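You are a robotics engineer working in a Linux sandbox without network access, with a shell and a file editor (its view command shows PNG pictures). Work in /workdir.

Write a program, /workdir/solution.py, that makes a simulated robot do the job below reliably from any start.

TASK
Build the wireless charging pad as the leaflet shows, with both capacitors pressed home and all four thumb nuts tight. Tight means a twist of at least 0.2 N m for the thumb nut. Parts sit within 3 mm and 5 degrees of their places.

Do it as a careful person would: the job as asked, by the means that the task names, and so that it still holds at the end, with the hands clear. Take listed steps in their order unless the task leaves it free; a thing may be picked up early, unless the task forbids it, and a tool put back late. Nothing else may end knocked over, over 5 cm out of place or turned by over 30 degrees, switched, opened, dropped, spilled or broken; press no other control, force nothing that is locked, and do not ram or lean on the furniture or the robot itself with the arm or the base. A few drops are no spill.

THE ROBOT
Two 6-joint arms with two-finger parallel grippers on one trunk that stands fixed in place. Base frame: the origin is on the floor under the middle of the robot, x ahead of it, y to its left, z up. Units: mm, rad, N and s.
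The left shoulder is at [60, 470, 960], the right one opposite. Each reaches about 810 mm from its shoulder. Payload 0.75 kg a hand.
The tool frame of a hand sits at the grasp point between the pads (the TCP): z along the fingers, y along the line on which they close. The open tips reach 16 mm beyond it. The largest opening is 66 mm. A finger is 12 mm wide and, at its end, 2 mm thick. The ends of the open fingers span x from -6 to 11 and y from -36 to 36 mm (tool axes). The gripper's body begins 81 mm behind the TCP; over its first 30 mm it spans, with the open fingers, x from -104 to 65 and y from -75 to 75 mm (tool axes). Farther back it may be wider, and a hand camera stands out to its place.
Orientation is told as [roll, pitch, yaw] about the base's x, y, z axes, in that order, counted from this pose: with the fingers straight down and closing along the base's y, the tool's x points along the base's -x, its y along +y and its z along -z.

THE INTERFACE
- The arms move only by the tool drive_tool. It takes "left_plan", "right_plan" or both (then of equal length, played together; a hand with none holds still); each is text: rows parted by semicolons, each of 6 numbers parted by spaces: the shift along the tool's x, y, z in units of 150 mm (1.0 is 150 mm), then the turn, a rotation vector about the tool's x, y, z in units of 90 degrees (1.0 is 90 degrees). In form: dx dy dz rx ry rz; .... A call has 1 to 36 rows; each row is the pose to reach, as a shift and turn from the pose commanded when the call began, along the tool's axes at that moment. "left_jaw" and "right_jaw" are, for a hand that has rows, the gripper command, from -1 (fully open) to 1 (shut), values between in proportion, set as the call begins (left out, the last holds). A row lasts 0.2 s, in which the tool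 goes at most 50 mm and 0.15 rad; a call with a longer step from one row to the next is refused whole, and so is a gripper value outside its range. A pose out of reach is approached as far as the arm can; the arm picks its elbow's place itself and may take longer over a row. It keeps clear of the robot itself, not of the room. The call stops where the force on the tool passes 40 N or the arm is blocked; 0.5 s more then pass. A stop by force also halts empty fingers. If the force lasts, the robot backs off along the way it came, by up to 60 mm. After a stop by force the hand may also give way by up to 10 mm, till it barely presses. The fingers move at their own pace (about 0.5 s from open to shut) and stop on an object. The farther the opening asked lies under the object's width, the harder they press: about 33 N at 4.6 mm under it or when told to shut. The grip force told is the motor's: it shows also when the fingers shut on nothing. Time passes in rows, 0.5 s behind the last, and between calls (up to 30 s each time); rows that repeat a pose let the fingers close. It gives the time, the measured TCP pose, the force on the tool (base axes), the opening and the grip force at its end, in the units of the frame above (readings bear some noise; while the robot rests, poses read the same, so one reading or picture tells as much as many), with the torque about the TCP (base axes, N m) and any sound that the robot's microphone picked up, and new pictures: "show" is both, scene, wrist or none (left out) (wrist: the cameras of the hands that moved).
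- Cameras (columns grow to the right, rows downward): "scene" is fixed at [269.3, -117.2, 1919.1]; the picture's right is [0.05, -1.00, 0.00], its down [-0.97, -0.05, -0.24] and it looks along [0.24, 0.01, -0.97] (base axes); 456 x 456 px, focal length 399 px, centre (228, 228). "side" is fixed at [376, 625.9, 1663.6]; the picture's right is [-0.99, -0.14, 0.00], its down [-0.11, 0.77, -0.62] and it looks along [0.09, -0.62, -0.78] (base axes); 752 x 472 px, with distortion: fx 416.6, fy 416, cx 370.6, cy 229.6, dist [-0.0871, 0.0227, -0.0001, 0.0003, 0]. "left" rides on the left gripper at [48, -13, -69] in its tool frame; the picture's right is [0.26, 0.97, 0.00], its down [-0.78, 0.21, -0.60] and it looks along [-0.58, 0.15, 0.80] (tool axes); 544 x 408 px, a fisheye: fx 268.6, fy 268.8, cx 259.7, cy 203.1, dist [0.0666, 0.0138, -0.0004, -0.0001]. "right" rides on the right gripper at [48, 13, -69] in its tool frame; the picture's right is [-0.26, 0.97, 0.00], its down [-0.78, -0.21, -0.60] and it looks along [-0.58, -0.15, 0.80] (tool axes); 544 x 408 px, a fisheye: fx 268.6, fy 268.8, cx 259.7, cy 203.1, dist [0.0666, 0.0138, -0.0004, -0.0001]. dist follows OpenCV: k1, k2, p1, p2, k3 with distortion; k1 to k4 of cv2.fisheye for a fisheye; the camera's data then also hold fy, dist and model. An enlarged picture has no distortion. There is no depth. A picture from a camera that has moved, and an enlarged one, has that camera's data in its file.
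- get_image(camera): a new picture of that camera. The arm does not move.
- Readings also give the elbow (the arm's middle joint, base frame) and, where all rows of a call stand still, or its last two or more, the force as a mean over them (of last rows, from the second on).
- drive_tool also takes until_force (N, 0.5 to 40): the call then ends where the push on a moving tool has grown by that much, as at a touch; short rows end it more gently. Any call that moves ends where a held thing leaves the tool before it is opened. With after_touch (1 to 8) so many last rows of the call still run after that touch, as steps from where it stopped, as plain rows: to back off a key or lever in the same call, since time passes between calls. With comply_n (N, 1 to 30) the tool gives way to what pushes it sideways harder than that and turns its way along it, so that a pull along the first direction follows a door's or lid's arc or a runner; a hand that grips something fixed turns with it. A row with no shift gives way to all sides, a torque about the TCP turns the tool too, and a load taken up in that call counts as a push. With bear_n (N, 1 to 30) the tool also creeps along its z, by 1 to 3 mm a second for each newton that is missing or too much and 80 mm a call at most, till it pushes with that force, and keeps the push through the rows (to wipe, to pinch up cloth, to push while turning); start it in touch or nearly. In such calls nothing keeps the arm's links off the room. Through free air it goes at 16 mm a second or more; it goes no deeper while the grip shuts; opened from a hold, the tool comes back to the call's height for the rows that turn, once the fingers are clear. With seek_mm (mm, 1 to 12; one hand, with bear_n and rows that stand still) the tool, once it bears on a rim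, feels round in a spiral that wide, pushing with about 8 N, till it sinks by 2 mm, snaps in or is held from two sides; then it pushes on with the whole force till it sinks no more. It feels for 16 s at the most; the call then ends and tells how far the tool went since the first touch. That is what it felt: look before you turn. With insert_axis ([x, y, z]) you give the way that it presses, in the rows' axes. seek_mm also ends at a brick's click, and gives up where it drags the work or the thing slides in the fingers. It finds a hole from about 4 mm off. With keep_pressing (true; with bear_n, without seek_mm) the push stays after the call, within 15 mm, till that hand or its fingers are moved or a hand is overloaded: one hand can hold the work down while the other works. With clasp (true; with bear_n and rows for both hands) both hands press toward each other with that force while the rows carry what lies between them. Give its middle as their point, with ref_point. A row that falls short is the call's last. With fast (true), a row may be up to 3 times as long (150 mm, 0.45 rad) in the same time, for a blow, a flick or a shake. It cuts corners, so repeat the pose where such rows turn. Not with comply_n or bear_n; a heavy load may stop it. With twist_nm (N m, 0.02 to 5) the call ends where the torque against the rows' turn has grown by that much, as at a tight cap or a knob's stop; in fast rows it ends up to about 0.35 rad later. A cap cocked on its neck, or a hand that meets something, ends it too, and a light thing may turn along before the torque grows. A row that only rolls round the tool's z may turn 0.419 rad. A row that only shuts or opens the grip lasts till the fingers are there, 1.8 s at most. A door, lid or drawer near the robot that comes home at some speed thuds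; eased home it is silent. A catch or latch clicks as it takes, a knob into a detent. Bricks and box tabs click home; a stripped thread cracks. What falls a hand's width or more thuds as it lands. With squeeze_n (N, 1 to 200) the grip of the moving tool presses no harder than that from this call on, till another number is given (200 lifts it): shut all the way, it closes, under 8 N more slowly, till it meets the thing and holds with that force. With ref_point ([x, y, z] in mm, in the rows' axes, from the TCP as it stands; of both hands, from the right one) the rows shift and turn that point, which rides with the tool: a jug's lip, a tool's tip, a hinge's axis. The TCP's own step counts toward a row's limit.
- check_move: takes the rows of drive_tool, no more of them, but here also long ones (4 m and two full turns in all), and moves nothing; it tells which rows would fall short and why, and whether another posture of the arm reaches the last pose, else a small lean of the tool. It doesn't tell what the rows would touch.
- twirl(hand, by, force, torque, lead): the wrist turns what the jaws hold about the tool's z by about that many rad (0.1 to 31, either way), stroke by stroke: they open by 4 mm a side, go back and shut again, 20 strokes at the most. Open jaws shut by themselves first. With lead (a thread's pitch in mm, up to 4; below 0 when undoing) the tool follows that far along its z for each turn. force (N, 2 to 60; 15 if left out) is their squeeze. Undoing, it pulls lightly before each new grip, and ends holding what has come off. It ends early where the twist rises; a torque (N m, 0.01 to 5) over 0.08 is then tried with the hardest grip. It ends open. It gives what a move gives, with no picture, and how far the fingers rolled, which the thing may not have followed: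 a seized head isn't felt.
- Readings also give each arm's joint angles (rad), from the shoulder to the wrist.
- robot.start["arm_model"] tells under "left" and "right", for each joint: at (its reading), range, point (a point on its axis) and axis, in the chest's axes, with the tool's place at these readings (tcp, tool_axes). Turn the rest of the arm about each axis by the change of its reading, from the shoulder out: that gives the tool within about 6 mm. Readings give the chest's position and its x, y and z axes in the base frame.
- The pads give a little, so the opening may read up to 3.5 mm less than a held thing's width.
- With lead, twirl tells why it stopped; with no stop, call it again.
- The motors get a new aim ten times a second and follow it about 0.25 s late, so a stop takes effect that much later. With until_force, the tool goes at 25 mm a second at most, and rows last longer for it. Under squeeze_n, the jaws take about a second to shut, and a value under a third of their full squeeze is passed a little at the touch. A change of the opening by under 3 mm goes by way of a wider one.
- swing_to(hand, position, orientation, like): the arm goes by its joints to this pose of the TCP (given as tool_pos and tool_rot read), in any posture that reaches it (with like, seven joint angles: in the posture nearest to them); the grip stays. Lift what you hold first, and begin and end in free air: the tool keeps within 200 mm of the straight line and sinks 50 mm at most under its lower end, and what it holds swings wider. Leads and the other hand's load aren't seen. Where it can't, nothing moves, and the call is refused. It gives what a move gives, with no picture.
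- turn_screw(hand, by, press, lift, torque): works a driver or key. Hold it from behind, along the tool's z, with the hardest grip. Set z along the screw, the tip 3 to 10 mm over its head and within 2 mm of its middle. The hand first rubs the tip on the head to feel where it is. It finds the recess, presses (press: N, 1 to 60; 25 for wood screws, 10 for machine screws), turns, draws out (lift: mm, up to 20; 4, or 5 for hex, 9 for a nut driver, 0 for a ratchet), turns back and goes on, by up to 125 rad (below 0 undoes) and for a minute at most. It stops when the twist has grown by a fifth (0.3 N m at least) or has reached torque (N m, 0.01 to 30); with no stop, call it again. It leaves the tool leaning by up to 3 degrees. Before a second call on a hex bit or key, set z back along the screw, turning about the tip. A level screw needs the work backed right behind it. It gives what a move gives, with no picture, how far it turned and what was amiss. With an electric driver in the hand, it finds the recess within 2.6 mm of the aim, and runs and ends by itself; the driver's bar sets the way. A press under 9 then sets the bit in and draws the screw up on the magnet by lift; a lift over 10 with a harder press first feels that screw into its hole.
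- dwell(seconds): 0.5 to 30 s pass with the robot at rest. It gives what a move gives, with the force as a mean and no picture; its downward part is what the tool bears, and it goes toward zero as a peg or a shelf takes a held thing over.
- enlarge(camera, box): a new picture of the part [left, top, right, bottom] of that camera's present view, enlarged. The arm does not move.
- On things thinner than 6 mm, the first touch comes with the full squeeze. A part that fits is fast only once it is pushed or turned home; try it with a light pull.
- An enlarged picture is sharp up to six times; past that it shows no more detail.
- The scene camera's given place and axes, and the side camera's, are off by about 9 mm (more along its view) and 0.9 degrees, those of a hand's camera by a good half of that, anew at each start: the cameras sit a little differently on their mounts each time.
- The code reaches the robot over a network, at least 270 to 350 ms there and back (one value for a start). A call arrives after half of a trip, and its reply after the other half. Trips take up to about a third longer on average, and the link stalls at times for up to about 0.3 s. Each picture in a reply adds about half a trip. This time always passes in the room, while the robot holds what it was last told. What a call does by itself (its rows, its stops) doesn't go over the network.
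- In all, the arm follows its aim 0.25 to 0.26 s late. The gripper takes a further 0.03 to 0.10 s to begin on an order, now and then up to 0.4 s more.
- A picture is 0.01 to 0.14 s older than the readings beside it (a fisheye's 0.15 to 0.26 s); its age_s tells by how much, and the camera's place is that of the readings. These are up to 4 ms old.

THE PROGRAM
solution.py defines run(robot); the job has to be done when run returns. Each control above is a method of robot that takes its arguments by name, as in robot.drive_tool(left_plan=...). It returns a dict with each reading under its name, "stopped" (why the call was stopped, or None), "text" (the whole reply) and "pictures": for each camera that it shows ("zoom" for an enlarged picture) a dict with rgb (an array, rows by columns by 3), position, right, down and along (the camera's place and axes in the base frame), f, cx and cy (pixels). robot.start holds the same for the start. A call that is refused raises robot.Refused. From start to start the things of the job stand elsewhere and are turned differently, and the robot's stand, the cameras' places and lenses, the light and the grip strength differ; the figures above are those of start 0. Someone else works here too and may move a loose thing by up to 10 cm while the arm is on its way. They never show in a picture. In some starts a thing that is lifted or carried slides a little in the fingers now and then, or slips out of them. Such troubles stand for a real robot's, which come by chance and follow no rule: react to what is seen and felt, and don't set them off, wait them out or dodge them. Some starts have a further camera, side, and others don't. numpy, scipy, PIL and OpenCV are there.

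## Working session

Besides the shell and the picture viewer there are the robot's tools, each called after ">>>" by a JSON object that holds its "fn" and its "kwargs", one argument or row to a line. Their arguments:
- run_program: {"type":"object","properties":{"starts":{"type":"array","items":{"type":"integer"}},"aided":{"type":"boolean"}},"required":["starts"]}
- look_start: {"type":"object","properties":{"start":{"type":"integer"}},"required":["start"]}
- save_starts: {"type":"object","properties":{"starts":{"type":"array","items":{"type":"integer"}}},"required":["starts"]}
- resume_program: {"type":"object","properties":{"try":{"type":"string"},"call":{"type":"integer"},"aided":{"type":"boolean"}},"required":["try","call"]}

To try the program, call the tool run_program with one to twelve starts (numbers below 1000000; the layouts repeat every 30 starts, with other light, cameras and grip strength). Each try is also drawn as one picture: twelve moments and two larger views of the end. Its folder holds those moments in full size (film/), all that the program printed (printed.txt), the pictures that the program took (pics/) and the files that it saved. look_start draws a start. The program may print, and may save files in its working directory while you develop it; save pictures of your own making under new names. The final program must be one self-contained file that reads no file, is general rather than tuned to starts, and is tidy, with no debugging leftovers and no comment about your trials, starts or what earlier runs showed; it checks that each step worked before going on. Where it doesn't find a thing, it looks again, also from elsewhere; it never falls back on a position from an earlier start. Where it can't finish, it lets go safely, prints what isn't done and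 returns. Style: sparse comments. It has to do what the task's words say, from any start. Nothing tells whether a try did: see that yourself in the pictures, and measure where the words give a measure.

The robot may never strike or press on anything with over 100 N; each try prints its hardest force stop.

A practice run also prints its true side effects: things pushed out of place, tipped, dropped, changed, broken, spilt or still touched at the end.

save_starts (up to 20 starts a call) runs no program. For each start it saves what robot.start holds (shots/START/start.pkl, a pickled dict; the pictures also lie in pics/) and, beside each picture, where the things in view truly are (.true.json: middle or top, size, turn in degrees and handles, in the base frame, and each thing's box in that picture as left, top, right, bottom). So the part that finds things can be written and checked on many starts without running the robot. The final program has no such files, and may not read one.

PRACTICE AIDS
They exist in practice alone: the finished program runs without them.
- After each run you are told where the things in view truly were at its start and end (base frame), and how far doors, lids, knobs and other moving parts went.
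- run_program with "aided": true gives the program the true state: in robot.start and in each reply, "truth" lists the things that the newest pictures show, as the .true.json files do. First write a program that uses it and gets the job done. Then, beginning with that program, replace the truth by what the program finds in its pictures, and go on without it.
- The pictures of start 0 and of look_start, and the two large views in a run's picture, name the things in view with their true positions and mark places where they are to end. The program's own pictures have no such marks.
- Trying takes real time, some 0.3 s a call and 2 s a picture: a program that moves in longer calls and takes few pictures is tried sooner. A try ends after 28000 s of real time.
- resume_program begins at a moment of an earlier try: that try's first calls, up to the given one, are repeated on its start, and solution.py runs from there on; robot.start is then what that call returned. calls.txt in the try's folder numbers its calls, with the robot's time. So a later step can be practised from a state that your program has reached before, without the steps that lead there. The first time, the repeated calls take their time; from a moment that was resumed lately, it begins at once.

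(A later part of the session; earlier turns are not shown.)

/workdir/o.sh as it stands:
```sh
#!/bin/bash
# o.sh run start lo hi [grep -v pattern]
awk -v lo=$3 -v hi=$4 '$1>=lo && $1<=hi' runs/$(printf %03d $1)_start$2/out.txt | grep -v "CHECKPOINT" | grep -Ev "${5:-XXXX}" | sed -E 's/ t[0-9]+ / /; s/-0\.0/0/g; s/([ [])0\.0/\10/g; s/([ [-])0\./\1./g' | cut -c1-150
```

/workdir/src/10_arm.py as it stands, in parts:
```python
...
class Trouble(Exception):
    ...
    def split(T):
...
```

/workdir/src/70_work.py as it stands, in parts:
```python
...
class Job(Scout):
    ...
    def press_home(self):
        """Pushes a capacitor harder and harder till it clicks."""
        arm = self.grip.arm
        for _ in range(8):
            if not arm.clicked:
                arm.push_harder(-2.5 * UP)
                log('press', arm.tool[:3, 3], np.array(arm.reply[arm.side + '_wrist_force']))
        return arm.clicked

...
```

```bash
cd /workdir; cat > tw.py <<'E'
import re,sys
for s in sys.argv[2:]:
    cur=None
    for l in open(f'runs/{sys.argv[1]}_start{s}/out.txt'):
        w=l.split()
        if w[2]=='tighten': print('\n',s,w[0],*w[3:],end=': ')
        if w[2]=='turned': print('%d'%(100*float(w[w.index('twist')+1])),end=' '); g=w[-1]; 
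        if w[2]=='nut': print('(h%s)'%w[7],end=' ')
        if w[2]=='shut' and cur=='back': print('| g%s'%w[-1],end=' ')
        if w[2]=='TROUBLE': print('TROUBLE',end=' ')
        if w[2] in('back','inspect'): cur=w[2]
E
python3 tw.py 021 0 2 7 9 6 | grep -v ": (h[0-9.]*) [0-9]* (h[0-9.]*) | "; ./o.sh 21 9 360 385 'home|CHECK|base|back' | sed -E 's/lag \[[^]]* ([^] ]*)\]/lag5 \1/'; ./o.sh 21 7 326 337 'home|CHECK|base'| sed -E 's/lag \[[^]]* ([^] ]*)\]/lag5 \1/'
```

```text
 0 288 right 18 lean 15: (h5.9) 5 (h5.5) 6 7 11 (h4.4) 3 7 9 (h3.4) 7 5 0 (h2.4) 6 4 2 (h1.3) 7 4 5 (h0.1) 9 13 | g32.70 24 28 28 23 24 20 27 15 10 5 16 26 30 33 34 36 32 30 27 
 0 368 left 25 lean 0: (h6.6) 13 (h6.0) 13 | g32.90 12 10 12 9 10 13 10 8 13 9 11 9 8 17 11 14 13 11 11 
 0 420 left 14 lean 33: (h6.1) 4 (h5.8) 0 3 2 (h5.0) 4 3 0 (h4.1) 5 -1 -1 (h3.3) 5 3 11 (h2.5) 5 14 | g33.30 -3 4 20 -1 -2 -9 10 -8 -1 -7 -2 -1 -2 -2 -6 -9 -6 -6 -5 
 2 237 right 25 lean 3: (h5.2) 12 (h5.4) 10 14 | g25.00 7 9 7 6 2 13 8 2 7 8 11 8 7 7 8 7 10 8 14 
 2 331 left 25 lean 0: (h6.7) 11 (h5.7) 4 5 13 (h4.3) 11 12 11 (h2.8) 7 8 7 (h1.2) 7 10 TROUBLE 
 7 218 right 25 lean 0: (h5.0) 10 (h4.9) 9 9 10 (h3.6) 11 12 6 (h1.6) 6 10 11 (h1.8) 12 10 24 (h0.8) | g24.70 11 36 28 34 36 28 26 25 20 21 13 15 19 24 31 31 32 30 30 
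 7 299 right 25 lean 0: (h6.3) 10 (h6.1) 8 7 8 (h4.7) 9 10 8 (h3.1) 10 10 9 (h1.2) 6 8 11 (h-0.1) TROUBLE 
 7 332 right 25 lean 0: (h7.4) TROUBLE 
 7 339 right 25 lean 0: (h6.9) TROUBLE 
 7 346 right 25 lean 0: (h5.9) 9 (h6.0) 21 | g25.00 23 20 19 14 13 15 16 26 30 32 31 31 28 30 28 24 18 25 17 
 7 393 left 25 lean 0: (h6.3) 12 (h5.7) 11 9 12 (h4.3) 9 8 10 (h2.9) 8 9 9 (h1.1) 15 | g25.00 7 2 13 5 7 5 5 9 8 7 8 10 7 8 12 9 14 12 4 
 7 459 left 25 lean 3: (h6.2) 7 (h5.6) 12 6 10 (h4.1) 9 12 6 (h2.5) 11 8 11 (h1.1) 13 16 | g25.20 14 12 15 18 19 20 23 24 27 35 25 28 30 25 23 24 22 19 16 
 9 331 left 25 lean 0: (h6.9) 7 (h5.9) 7 11 7 (h4.4) 7 8 9 (h2.8) 12 11 2 (h1.4) 10 10 15 (h0.1) | g23.70 11 9 20 19 19 21 24 25 34 25 24 27 26 21 25 15 15 14 8 
 9 401 left 18 lean 18: (h6.4) 6 (h5.8) 1 10 4 (h4.7) 8 3 7 (h3.6) 3 10 3 (h2.7) 5 5 11 (h1.7) 8 6 6 (h0.7) 12 12 13 (h-0.0) | g23.80 19 25 19 28 24 22 19 21 16 25 13 11 7 12 23 26 32 20 22 
 6 227 right 25 lean 0: (h3.9) 11 (h5.8) 15 | g32.00 8 7 12 14 10 6 15 8 11 11 9 6 17 5 14 11 7 13 14 
 6 280 left 25 lean 0: (h7.1) 6 (h5.6) 4 6 9 (h4.0) 9 4 7 (h2.7) 6 12 7 (h0.8) 4 6 16 (h-0.3) | g32.00 18 21 28 24 33 31 31 37 41 
 6 342 right 15 lean 24: (h5.6) 4 (h5.4) 8 5 -1 (h4.5) 1 10 2 (h3.5) 2 7 5 (h2.7) 6 8 10 (h1.8) 6 6 4 (h0.9) 8 2 7 (h0.0) 12 20 | g31.60 14 18 4 7 17 25 19 18 21 31 33 34 36 31 33 21 26 30 21 
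360 turned [.5 .5 .3 -.1 .1 .1] lag5 4.2 M [5.0 6.0 15.0] F [4.9 -7.4 -2.4] twist .15 w 24.2 g 11
361 nut .68 204 [0 0 .1 0 0 0]
362 shut 23.80 of 24.70 23.70
363 turned [.3 .6 0 0 -.1 .3] lag5 10.3 M [-15.0 -10.0 11.0] F [-3.3 5.5 -.7] twist .11 w 23.6 g 25
364 turned [0 .3 0 0 .1 .2] lag5 6.2 M [-8.0 -11.0 9.0] F [-4.6 7.1 -.3] twist 09 w 23.5 g 24
365 turned [0 .3 .1 0 .1 .4] lag5 11.0 M [-6.0 2.0 20.0] F [-2.0 3.4 -.3] twist .20 w 23.5 g 24
366 turned [.2 .4 .1 -.1 .1 .1] lag5 4.5 M [0 -3.0 19.0] F [-2.4 4.6 .9] twist .19 w 23.4 g 24
367 turned [.2 .3 .1 .1 -.1 .3] lag5 11.4 M [5.0 15.0 19.0] F [-3.1 4.4 3.6] twist .19 w 23.4 g 24
368 turned [0 .4 .1 .1 .1 .4] lag5 11.2 M [7.0 -6.0 21.0] F [-4.0 6.8 .2] twist .21 w 23.4 g 24
369 turned [.1 .3 .1 0 0 .2] lag5 8.3 M [26.0 21.0 24.0] F [2.2 -4.5 1.0] twist .24 w 23.5 g 24
370 turned [-.2 .2 .1 0 .1 .5] lag5 12.8 M [-26.0 -3.0 25.0] F [-3.3 6.4 .4] twist .25 w 23.5 g 24
371 turned [-.1 .1 .1 -.1 0 .4] lag5 10.8 M [2.0 16.0 34.0] F [-3.1 4.4 3.1] twist .34 w 23.5 g 24
372 turned [-.1 .1 .1 .4 .2 .5] lag5 13.8 M [-3.0 16.0 25.0] F [-1.8 3.1 2.7] twist .25 w 23.6 g 24
373 turned [-.1 .3 .1 -.1 -.2 .5] lag5 14.2 M [21.0 -1.0 24.0] F [4.0 -7.4 .1] twist .24 w 23.8 g 25
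374 turned [.1 .2 .3 0 .2 .4] lag5 8.0 M [7.0 -4.0 27.0] F [-4.0 4.6 2.1] twist .27 w 23.9 g 24
375 turned [.4 .3 .3 0 0 .4] lag5 10.5 M [-4.0 5.0 26.0] F [-.5 .2 -.7] twist .26 w 23.9 g 24
376 turned [.4 .1 .3 0 0 .4] lag5 10.6 M [5.0 7.0 21.0] F [.5 .6 4.1] twist .21 w 24.0 g 24
377 turned [.5 .2 .2 -.1 0 .2] lag5 6.9 M [7.0 6.0 25.0] F [.4 .6 2.9] twist .25 w 24.0 g 24
378 turned [.4 .3 -.1 0 .1 .3] lag5 8.1 M [-14.0 -2.0 15.0] F [-2.6 6.1 -.1] twist .15 w 23.9 g 24
379 turned [.3 .3 0 -.1 -.1 0] lag5 4.2 M [3.0 7.0 15.0] F [4.5 -7.8 -.3] twist .15 w 23.8 g 24
380 turned [.1 .3 0 0 0 .1] lag5 6.8 M [-19.0 -2.0 14.0] F [-3.5 5.5 .7] twist .14 w 23.6 g 25
381 turned [.1 .3 0 -.1 0 .2] lag5 7.6 M [6.0 -9.0 8.0] F [-3.0 4.7 -.1] twist 08 w 23.5 g 24
385 inspect thumb nut .77 410 [.1 -.1 -.2 -1.6 -.4 0]
385 routes thumb nut [1.5]
385 carry thumb nut r(305,-444,747 t0) w25 l30 q1.88 g9 -> r(462,34,802 t0) w25 l30 q0.90 g9 seat
326 back 11 [-.8 1.9 -.1 0 .1 0]
327 turned [-2.4 -1.3 .2 -.6 .5 .5] lag5 11.0 M [-23.0 12.0 11.0] F [5.1 6.8 1.5] twist .11 w 24.0 g 7
328 back 12 [-1.3 .7 -1.1 0 0 0]
328 nut .72 204 [0 0 -.1 0 0 0]
329 TROUBLE the right arm was stopped: stopped in row 24 (right hand): the held thing left the tool; the commanded pose is now the measured one
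332 tighten right 25 lean 0
333 nut .28 203 [0 0 7.4 0 0 0]
335 reached [-.4 .2 -.3 .2 0 -.1]
336 TROUBLE the right arm was stopped: stopped in row 17 (right hand): the held thing left the tool; the commanded pose is now the measured one
```

```bash
cd /workdir; for s in 3 4 8 10 16 19; do echo "== $s"; awk '/carry capac|routes capac/{f=1} f' runs/021_start$s/out.txt | grep -E "carry|TROUBLE|HEARD|inspect|found" | sed -E 's/ t[0-9]+ / /; s/capacitor/cap/; s/-0\.0/0/g; s/([ [])0\.0/\10/g; s/([ [-])0\./\1./g' | head -14 | cut -c1-130; done
```

```text
== 3
212 carry cap l(649,284,759 t3) w42 l33 q1.10 g9 -> l(513,32,773 t0) w42 l30 q0.80 g9 seat
258 carry cap l(338,413,761 t0) w42 l30 q1.72 g9 -> l(514,32,773 t0) w42 l30 q0.84 g9 seat
310 carry cap l(401,228,766 t0) w42 l30 q1.04 g9 -> l(514,30,773 t0) w42 l30 q0.83 g9 seat
366 carry cap l(400,227,766 t0) w42 l30 q1.04 g9 -> l(514,30,773 t0) w42 l30 q0.82 g9 seat
416 carry cap l(401,226,766 t0) w42 l30 q1.03 g9 -> l(514,30,773 t0) w42 l30 q0.83 g9 seat
463 carry cap l(400,227,766 t0) w42 l30 q1.04 g9 -> l(514,30,773 t0) w42 l30 q0.82 g9 seat
510 carry cap l(400,226,766 t0) w42 l30 q1.04 g9 -> l(514,30,773 t0) w42 l30 q0.82 g9 seat
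558 carry cap l(400,227,766 t0) w42 l30 q1.04 g9 -> l(515,29,773 t0) w42 l30 q0.82 g9 seat
== 4
536 carry cap l(562,438,766 t0) w42 l23 q1.56 g9 -> l(571,123,773 t0) w42 l23 q0.81 g9 seat
== 8
288 carry cap l(730,291,761 t0) w42 l38 q0.63 g9 -> l(515,53,773 t0) w42 l38 q1.07 g9 seat
343 carry cap l(378,246,766 t0) w42 l23 q1.36 g9 -> l(515,50,773 t0) w42 l23 q0.83 g9 seat
392 carry cap l(388,253,766 t0) w42 l22 q1.34 g9 -> l(516,50,773 t0) w42 l23 q0.82 g9 seat
443 carry cap l(436,228,766 t0) w42 l22 q1.02 g9 -> l(517,50,773 t0) w42 l23 q0.82 g9 seat
492 carry cap l(388,252,766 t0) w42 l23 q1.33 g9 -> l(517,50,773 t0) w42 l23 q0.82 g9 seat
540 carry cap l(416,239,766 t0) w42 l22 q1.16 g9 -> l(516,50,773 t0) w42 l23 q0.82 g9 seat
589 carry cap l(408,247,766 t0) w42 l22 q1.22 g9 -> l(516,50,773 t0) w42 l23 q0.82 g9 seat
== 10
236 carry cap l(616,521,761 t0) w42 l15 q1.11 g9 -> l(532,104,773 t0) w42 l15 q0.80 g9 seat
288 carry cap l(529,175,761 t0) w42 l15 q1.17 g9 -> l(532,104,773 t0) w42 l15 q0.81 g9 seat
336 carry cap l(558,174,761 t0) w42 l15 q1.02 g9 -> l(532,104,773 t0) w42 l15 q0.80 g9 seat
383 carry cap l(558,176,761 t0) w42 l15 q1.02 g9 -> l(532,104,773 t0) w42 l15 q0.80 g9 seat
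396 HEARD snap
400 inspect cap .82 501 [.1 .1 -.3 -1.1 -2.2 -.5]
400 carry cap l(768,417,761 t0) w42 l45 q0.60 g9 -> l(525,-16,773 t0) w42 l45 q0.68 g9 seat
449 carry cap l(451,284,755 t90) w42 l45 q1.83 g9 -> l(526,-17,773 t0) w42 l45 q0.66 g9 seat
502 carry cap l(447,282,755 t90) w42 l0 q1.55 g9 -> l(433,391,755 t90) w42 l0 q1.77 g9 stop
514 carry cap l(432,392,755 t90) w42 l45 q1.42 g9 -> l(526,-16,773 t0) w42 l45 q0.66 g9 seat
573 carry cap l(470,261,755 t90) w42 l45 q1.83 g9 -> l(527,-16,773 t0) w42 l45 q0.66 g9 seat
== 16
197 carry cap l(577,475,768 t3) w42 l10 q1.32 g9 -> l(506,115,773 t0) w42 l8 q0.86 g9 seat
230 HEARD snap
234 inspect cap .83 502 [0 -.1 -.1 .4 .8 .7]
234 carry cap l(344,410,766 t0) w20 l30 q1.72 g9 -> l(509,-4,773 t0) w20 l30 q0.63 g9 seat
283 carry cap l(380,260,766 t0) w20 l30 q1.24 g9 -> l(510,-3,773 t0) w20 l30 q0.68 g9 seat
332 carry cap l(376,263,766 t0) w20 l30 q1.29 g9 -> l(510,-2,773 t0) w20 l30 q0.64 g9 seat
364 HEARD snap
368 inspect cap .77 472 [-.7 -.3 .2 .9 -1.8 .4]
368 carry spacer l(380,309,765 t0) w16 l0 q1.87 g9 -> l(314,124,771 t0) w16 l0 q1.55 g9 seat
390 inspect spacer .81 344 [.3 .6 -.4 .2 -.2 0]
390 carry spacer l(428,255,765 t0) w16 l0 q1.58 g9 -> l(454,130,771 t0) w16 l0 q1.06 g9 seat
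410 inspect spacer .86 320 [.4 .2 -.3 .2 .1 0]
410 carry spacer r(322,-105,760 t0) w16 l18 q1.74 g9 -> r(459,-17,771 t0) w16 l18 q0.93 g9 seat
441 TROUBLE the base is not where it was
== 19
256 carry cap l(537,437,766 t0) w20 l15 q1.56 g9 -> l(506,70,773 t0) w20 l15 q0.75 g9 seat
302 carry cap l(479,213,766 t0) w20 l15 q1.52 g9 -> l(505,70,773 t0) w20 l15 q0.75 g9 seat
350 carry cap l(479,213,766 t0) w20 l15 q1.52 g9 -> l(505,69,773 t0) w20 l15 q0.75 g9 seat
399 carry cap l(502,213,766 t0) w20 l23 q1.55 g9 -> l(505,69,773 t0) w20 l23 q0.89 g9 seat
445 carry cap l(503,215,766 t0) w20 l23 q1.55 g9 -> l(505,70,773 t0) w20 l23 q0.90 g9 seat
489 carry cap l(451,128,761 t0) w20 l23 q1.51 g9 -> l(505,70,773 t0) w20 l23 q0.90 g9 seat
536 carry cap l(507,214,766 t0) w20 l15 q1.40 g9 -> l(505,71,773 t0) w20 l15 q0.76 g9 seat
585 carry cap l(424,237,766 t0) w20 l15 q1.79 g9 -> l(505,71,773 t0) w20 l15 q0.77 g9 seat
```

```bash
cd /workdir && ls && wc -l src/*.py && cat build.sh && cat src/10_arm.py
```

```text
__pycache__
build.sh
c1.py
c2.py
c3.py
c4.py
cx.py
d1.py
d2.py
d3.py
e1.py
e10.py
e11.py
e2.py
e3.py
e4.py
e5.py
e6.py
e7.py
e8.py
e9.py
ed.py
f1.py
f2.py
f3.py
g1.py
g2.py
g3.py
geo.py
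h1.py
j1.py
kin.py
lg.py
lint.py
m1.py
mont.py
o.sh
off.py
old
p0.py
p1.py
p2.py
p3.py
pics
pl.py
q1.py
q2.py
q3.py
q4.py
rp.py
runs
s1.py
s2.py
s3.py
s4.py
shots
sn.py
solution.py
src
start0
t.py
t1.py
t2.py
t3.py
t4.py
t5.py
t6.py
t7.py
t8.py
t9.py
tw.py
v
x11.py
x7.py
xlib.py
   362 src/10_arm.py
   291 src/20_sight.py
   140 src/30_parts.py
    62 src/35_relief.py
    87 src/40_find.py
   240 src/45_detect.py
   148 src/50_plan.py
   125 src/55_bench.py
   219 src/60_job.py
   434 src/70_work.py
    94 src/dev.py
  2202 total
#!/bin/bash
# dev build: build.sh ['extra python line' | file ...]
cd /workdir; cat src/[1-9]*.py src/dev.py > solution.py
for x in "$@"; do if [ -f "$x" ]; then cat "$x"; else echo "$x"; fi >> solution.py; done
python3 -m py_compile solution.py
"""Builds the wireless charging pad. Units: mm, rad, N."""
import copy
import itertools

import cv2
import numpy as np
from scipy import ndimage
from scipy.optimize import least_squares, linear_sum_assignment
from scipy.spatial.transform import Rotation

PI = np.pi
DEG = PI / 180
UP = np.array([0., 0., 1.])
BENCH = 740.


class Trouble(Exception):
    """A step did not work out."""


# ---------------------------------------------------------------- rigid motions

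def rot_x(a):
    c, s = np.cos(a), np.sin(a)
    return np.array([[1, 0, 0], [0, c, -s], [0, s, c]])


def rot_y(a):
    c, s = np.cos(a), np.sin(a)
    return np.array([[c, 0, s], [0, 1, 0], [-s, 0, c]])


def rot_z(a):
    c, s = np.cos(a), np.sin(a)
    return np.array([[c, -s, 0], [s, c, 0], [0, 0, 1]])


def rot_exp(v):
    return cv2.Rodrigues(np.array(v, float))[0]


def rot_log(R):
    v = np.array([R[2, 1] - R[1, 2], R[0, 2] - R[2, 0], R[1, 0] - R[0, 1]]) / 2
    sine, cosine = norm(v), (R[0, 0] + R[1, 1] + R[2, 2] - 1) / 2
    if cosine < -.9:
        return Rotation.from_matrix(R[:3, :3]).as_rotvec()
    return v * (np.arctan2(sine, cosine) / sine if sine > 1e-9 else 1)


def pose(p=(0, 0, 0), R=None):
    T = np.eye(4)
    T[:3, 3] = p
    if R is not None:
        T[:3, :3] = R
    return T


def flat(x, y, z, yaw=0.):
    return pose((x, y, z), rot_z(yaw))


def inv(T):
    return pose(-T[:3, :3].T @ T[:3, 3], T[:3, :3].T)


def apply(T, P):
    return np.asarray(P, float) @ T[:3, :3].T + T[:3, 3]


def shifted(T, d):
    return pose(T[:3, 3] + d, T[:3, :3])


def raised(T, dz):
    return shifted(T, UP * dz)


def nudged(T, step):
    return pose(T[:3, 3] + step[:3], rot_exp(step[3:]) @ T[:3, :3])


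def difference(T, start):
    return np.r_[T[:3, 3] - start[:3, 3], rot_log(T @ inv(start))]


def mean_pose(poses):
    return nudged(poses[0], np.mean([difference(T, poses[0]) for T in poses], 0))


def yaw_of(T):
    return np.arctan2(T[1, 0], T[0, 0])


def tilt_of(T):
    return np.arccos(np.clip(T[2, 2], -1, 1))


def wrap(a, period=2 * PI):
    return (a + period / 2) % period - period / 2


def norm(v):
    return float(np.linalg.norm(v))


def unit(v):
    return v / np.maximum(np.linalg.norm(v, axis=-1, keepdims=True), 1e-9)


def span(low, high, spacing):
    return np.linspace(low, high, int(np.ceil((high - low) / spacing)) + 1)


def gap(A, B):
    return norm(A[:2, 3] - B[:2, 3])


def alike(A, B, shift, turn):
    miss = difference(A, B)
    return norm(miss[:3]) < shift and norm(miss[3:]) < turn


def about(point, R):
    return pose(point - R @ point, R)


# ---------------------------------------------------------------- arm kinematics

SHOULDER = {'left': np.array([60., 470., 960.]), 'right': np.array([60., -470., 960.])}
UPPER, FORE, HAND = 305.85, 300., 199.7
DOWN = np.diag([-1., 1., -1.])
FLANGE = np.array([[0., 0., 1.], [0., 1., 0.], [-1., 0., 0.]])
STIFFNESS = np.array([65., 200., 120., 30., 32., 7.]) * 1000


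def chain(side, q):
    """The tool's pose, and a point on each joint's axis with that axis."""
    A0 = rot_z(q[0])
    A1 = A0 @ rot_y(q[1])
    A2 = A1 @ rot_y(q[2])
    A3 = A2 @ rot_x(q[3])
    A4 = A3 @ rot_y(q[4])
    s = SHOULDER[side]
    e = s + UPPER * A1[:, 0]
    w = e + FORE * A2[:, 0]
    T = pose(w + HAND * A4[:, 0], A4 @ rot_x(q[5]) @ FLANGE)
    return T, np.array([s, s, e, w, w, w]), np.array([UP, A0[:, 1], A0[:, 1], A2[:, 0], A3[:, 1], A4[:, 0]])


def fk(side, q):
    return chain(side, q)[0]


def jacobian(side, q):
    T, points, axes = chain(side, q)
    return np.vstack([np.cross(axes, T[:3, 3] - points).T, axes.T])


def ik(side, T):
    """The joint angles for a pose of the tool, or for an array of poses."""
    x, y, z = np.moveaxis(T[..., :3, 3] - HAND * T[..., :3, 2] - SHOULDER[side], -1, 0)
    bend = np.arccos(np.clip((x * x + y * y + z * z - UPPER ** 2 - FORE ** 2) / (2 * UPPER * FORE), -1, 1))
    waist = np.arctan2(y, x)
    lift = -np.arctan2(z, np.hypot(x, y)) - np.arctan2(FORE * np.sin(bend), UPPER + FORE * np.cos(bend))
    cw, sw, cp, sp = np.cos(waist), np.sin(waist), np.cos(lift + bend), np.sin(lift + bend)
    forearm = np.stack([cw * cp, sw * cp, -sp, -sw, cw, 0 * cw, cw * sp, sw * sp, cp], -1).reshape(np.shape(x) + (3, 3))
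    M = forearm @ T[..., :3, :3] @ FLANGE.T
    return np.stack([waist, lift, bend, np.arctan2(M[..., 1, 0], -M[..., 2, 0]),
                     np.arccos(np.clip(M[..., 0, 0], -1, 1)), np.arctan2(M[..., 0, 1], M[..., 0, 2])], -1)


def tool_at(p, yaw=0., lean=0., cant=0.):
    """Fingers down, turned by yaw; lean swings the tips away from the camera's side, cant along the jaws."""
    return pose(p, rot_z(yaw) @ rot_y(-lean) @ rot_x(cant) @ DOWN)


def weight_on(side, q):
    """The arm's own weight as each joint bears it, in rough proportion."""
    T, _, axes = chain(side, q)
    hand = axes @ np.cross(T[:3, 2], -UP)
    a, b = np.cos(q[1]), np.cos(q[1] + q[2])
    return np.array([0, .65 * a + .34 * b + .12 * hand[1], b, hand[3], hand[4], 0])


def between(side, A, B):
    """A straight way from A to B on which the wrist rolls within its range."""
    def split(T):
        q = ik(side, T)
        M = rot_z(-q[0]) @ T[:3, :3] @ DOWN
        axis = np.cross(UP, M[:, 2])
        swing = unit(axis) * tilt_of(M)
        roll = yaw_of(rot_exp(-swing) @ M)
        roll += 2 * PI * np.round((-q[5] - roll) / (2 * PI))
        return np.r_[T[:3, 3], swing, q[0], roll]

    a, b = split(A), split(B)

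    def at(t):
        v = a + (b - a) * t
        return pose(v[:3], rot_z(v[6]) @ rot_exp(v[3:6]) @ rot_z(v[7]) @ DOWN)

    turn = np.hypot(abs(b[6] + b[7] - a[6] - a[7]), norm(b[3:6] - a[3:6]) + abs(b[6] - a[6]) * max(norm(a[3:6]), norm(b[3:6])))
    return at, norm(b[:3] - a[:3]), turn


def way(side, A, B, step):
    """The poses of the rows from A to B; the last rows are short."""
    at, length, turn = between(side, A, B)
    steps, last = [], 2.5
    while sum(steps) < max(length, turn * step / .125, 1e-6):
        steps.append(min(last, step))
        last *= 2.2
    if len(steps) > 4:
        steps.append(steps[-1] / 3)
    return [at(t) for t in np.cumsum(steps[::-1]) / sum(steps)]


def within_reach(side, T):
    wrist = T[:3, 3] - HAND * T[:3, 2] - SHOULDER[side]
    return shifted(T, -unit(wrist) * max(norm(wrist) - 594, 0))


class Arm:
    """One soft arm. Its aims are set off by each joint's sag and friction, so that it stops where it is meant to."""

    SAG = np.array([0, 26., 11.9, 7.3, 7.3, 0]) / 1000
    PLAY = np.array([4.2, 13., 8.5, 2.4, 2., 4.8]) / 1000
    STILL = np.array([.5, .6, .8, 1.2, 1.5, 2.]) / 1000
    RUN_UP = np.array([18, 40, 30]) / 1000

    def __init__(self, robot, side):
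        self.robot, self.side = robot, side
        self.offset, self.root = np.zeros(6), np.eye(4)
        self.bias, self.clicked = {1: np.zeros(6), -1: np.zeros(6)}, False
        self.load, self.gain, self.mounts = 0., np.ones(3), []
        self.note(robot.start)
        self.mount = self.told_mount
        self.aim, self.synced, self.parked = self.read.copy(), False, False

    def note(self, reply):
        side = self.side
        self.reply = reply
        turn = Rotation.from_euler('xyz', reply[side + '_tool_rot']).as_matrix()
        self.read = pose(reply[side + '_tool_pos'], turn @ DOWN)
        self.width = float(reply[side + '_gripper_width'])
        heard = str(reply.get('heard'))
        self.clicked = ('snap' in heard or self.clicked) and 'pop' not in heard.split('snap')[-1]
        self.picture = (reply.get('pictures') or {}).get(side)
        if self.picture is not None:
            if len(self.mounts) < 10:
                self.mounts.append(inv(self.read) @ camera_pose(self.picture))
                self.told_mount = mean_pose(self.mounts)
            self.read = camera_pose(self.picture) @ inv(self.told_mount)
        self.q = ik(side, self.read)

    @property
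    def tool(self):
        return self.root @ fk(self.side, self.q + self.offset)

    def joints_for(self, T):
        return ik(self.side, inv(self.root) @ T) - self.offset

    def give(self, q, force):
        return jacobian(self.side, q)[:3].T @ force / STIFFNESS

    def aim_for(self, q, sense=0., push=0.):
        sag = self.SAG * weight_on(self.side, q) + self.give(q, -UP * self.load - push)
        return fk(self.side, q - sag + sense * self.PLAY)

    def senses(self, joints):
        """The way that each joint last went, row by row."""
        sense, turned = np.zeros(6), self.q
        for q in joints:
            moved = np.abs(q - turned) > self.STILL
            sense, turned = np.where(moved, np.sign(q - turned), sense), np.where(moved, q, turned)
            yield sense

    def aims_along(self, poses, push=0.):
        joints = self.joints_for(np.array(poses))
        return [self.aim_for(q, sense, push) for q, sense in zip(joints, self.senses(joints))]

    def rows_for(self, aims):
        rows = []
        for T in aims:
            D = inv(self.aim) @ T
            rows.append(' '.join('%.6f' % v for v in np.r_[D[:3, 3] / 150, rot_log(D) / (PI / 2)]))
        return '; '.join(rows)

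    def sync(self):
        """Makes the commanded pose a known one. Needs free air."""
        T = self.aim_for(self.q)
        turn = Rotation.from_matrix(T[:3, :3] @ DOWN).as_euler('xyz')
        self.note(self.robot.swing_to(hand=self.side, position=T[:3, 3].tolist(), orientation=turn.tolist()))
        self.aim, self.synced = T, True

    def drive(self, aims, jaw=None, look=False, **options):
        aims = close_steps(self.aim, aims + aims[-1:] * (1 + look), 147. if options.get('fast') else 49.)
        self.parked = False
        for k in range(0, len(aims), 36):
            rows = aims[k:k + 36]
            call = {self.side + '_plan': self.rows_for(rows), **options}
            if jaw is not None:
                call[self.side + '_jaw'] = float(np.clip(1 - jaw / 33, -1, 1))
            if look and k + 36 >= len(aims):
                call['show'] = 'wrist'
            self.note(self.robot.drive_tool(**call))
            self.aim = rows[-1]
            if self.reply['stopped']:
                self.aim, self.synced = self.read.copy(), False
                raise Trouble('the %s arm was stopped: %s' % (self.side, self.reply['stopped']))

    def follow(self, poses, push=0., **options):
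        self.drive(self.aims_along(poses, push), **options)

    def move(self, goal, step=30., **options):
        self.follow(way(self.side, self.tool, goal, step), **options)

    def rise(self, height, **options):
        self.move(within_reach(self.side, raised(self.tool, height)), 15., **options)

    def home_in(self, goal, onward, **options):
        """Comes down on the goal by a run-up that leaves the joints set to sink so far onward,
        and learns by how much that misses."""
        low, q, high = (self.joints_for(raised(goal, z)) for z in (-onward, 0, 12))
        elbow, (_, points, axes) = 1 if low[2] > high[2] else -1, chain(self.side, high)
        slant = np.cross(points[3] - points[:3], axes[:3]).T @ (self.RUN_UP * (1, 1, elbow))
        run_up = [12 * UP + t * slant for t in (1, 1, 1, .75, .5, .25, 0)] + [8 * UP, 4 * UP, 0 * UP]
        *_, sense = self.senses(self.joints_for(np.array([shifted(goal, d) for d in run_up])))
        end = self.aim_for(q + self.bias[elbow], np.r_[1, 1, elbow, sense[3:]])
        clear = [raised(self.tool, z) for z in span(0, max(goal[2, 3] + 16 - self.tool[2, 3], 0), 8)[1:]]
        aims = self.aims_along(clear) if clear else []
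        self.drive(aims + close_steps((aims or [self.aim])[-1], [shifted(end, d) for d in run_up], 16.), **options)
        self.bias[elbow] = np.clip(self.bias[elbow] + .35 * np.clip(q - self.q, -.006, .006), -.01, .01)
        log('home', self.side[0], elbow, difference(self.tool, goal) * K, 'bias', self.bias[elbow] * 1000, 'q2 %.2f' % self.q[2])

    def sink(self, depth, **options):
        self.drive([raised(self.aim, -z) for z in span(0, depth, 4.5)[1:]], **options)

    def push_harder(self, force):
        self.drive([fk(self.side, ik(self.side, self.aim) + self.give(self.q, force))] * 2)

    def relax(self):
        self.drive([self.aim_for(self.q)])

    def set_jaws(self, opening, **options):
        self.drive([self.aim] * 3, jaw=opening, **options)


def close_steps(start, aims, longest=49.):
    """Splits rows that are longer than a row may be."""
    out = []
    for T in aims:
        d, w = T[:3, 3] - start[:3, 3], rot_log(T @ inv(start))
        n = int(max(norm(d), norm(w) * 333) / longest) + 1
        out += [pose(start[:3, 3] + d * k / n, rot_exp(w * k / n) @ start[:3, :3]) for k in range(1, n)] + [T]
        start = T
    return out


def camera_pose(picture):
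    axes = np.array([picture['right'], picture['down'], picture['along']], float).T
    return pose(picture['position'], Rotation.from_matrix(axes).as_matrix())
```

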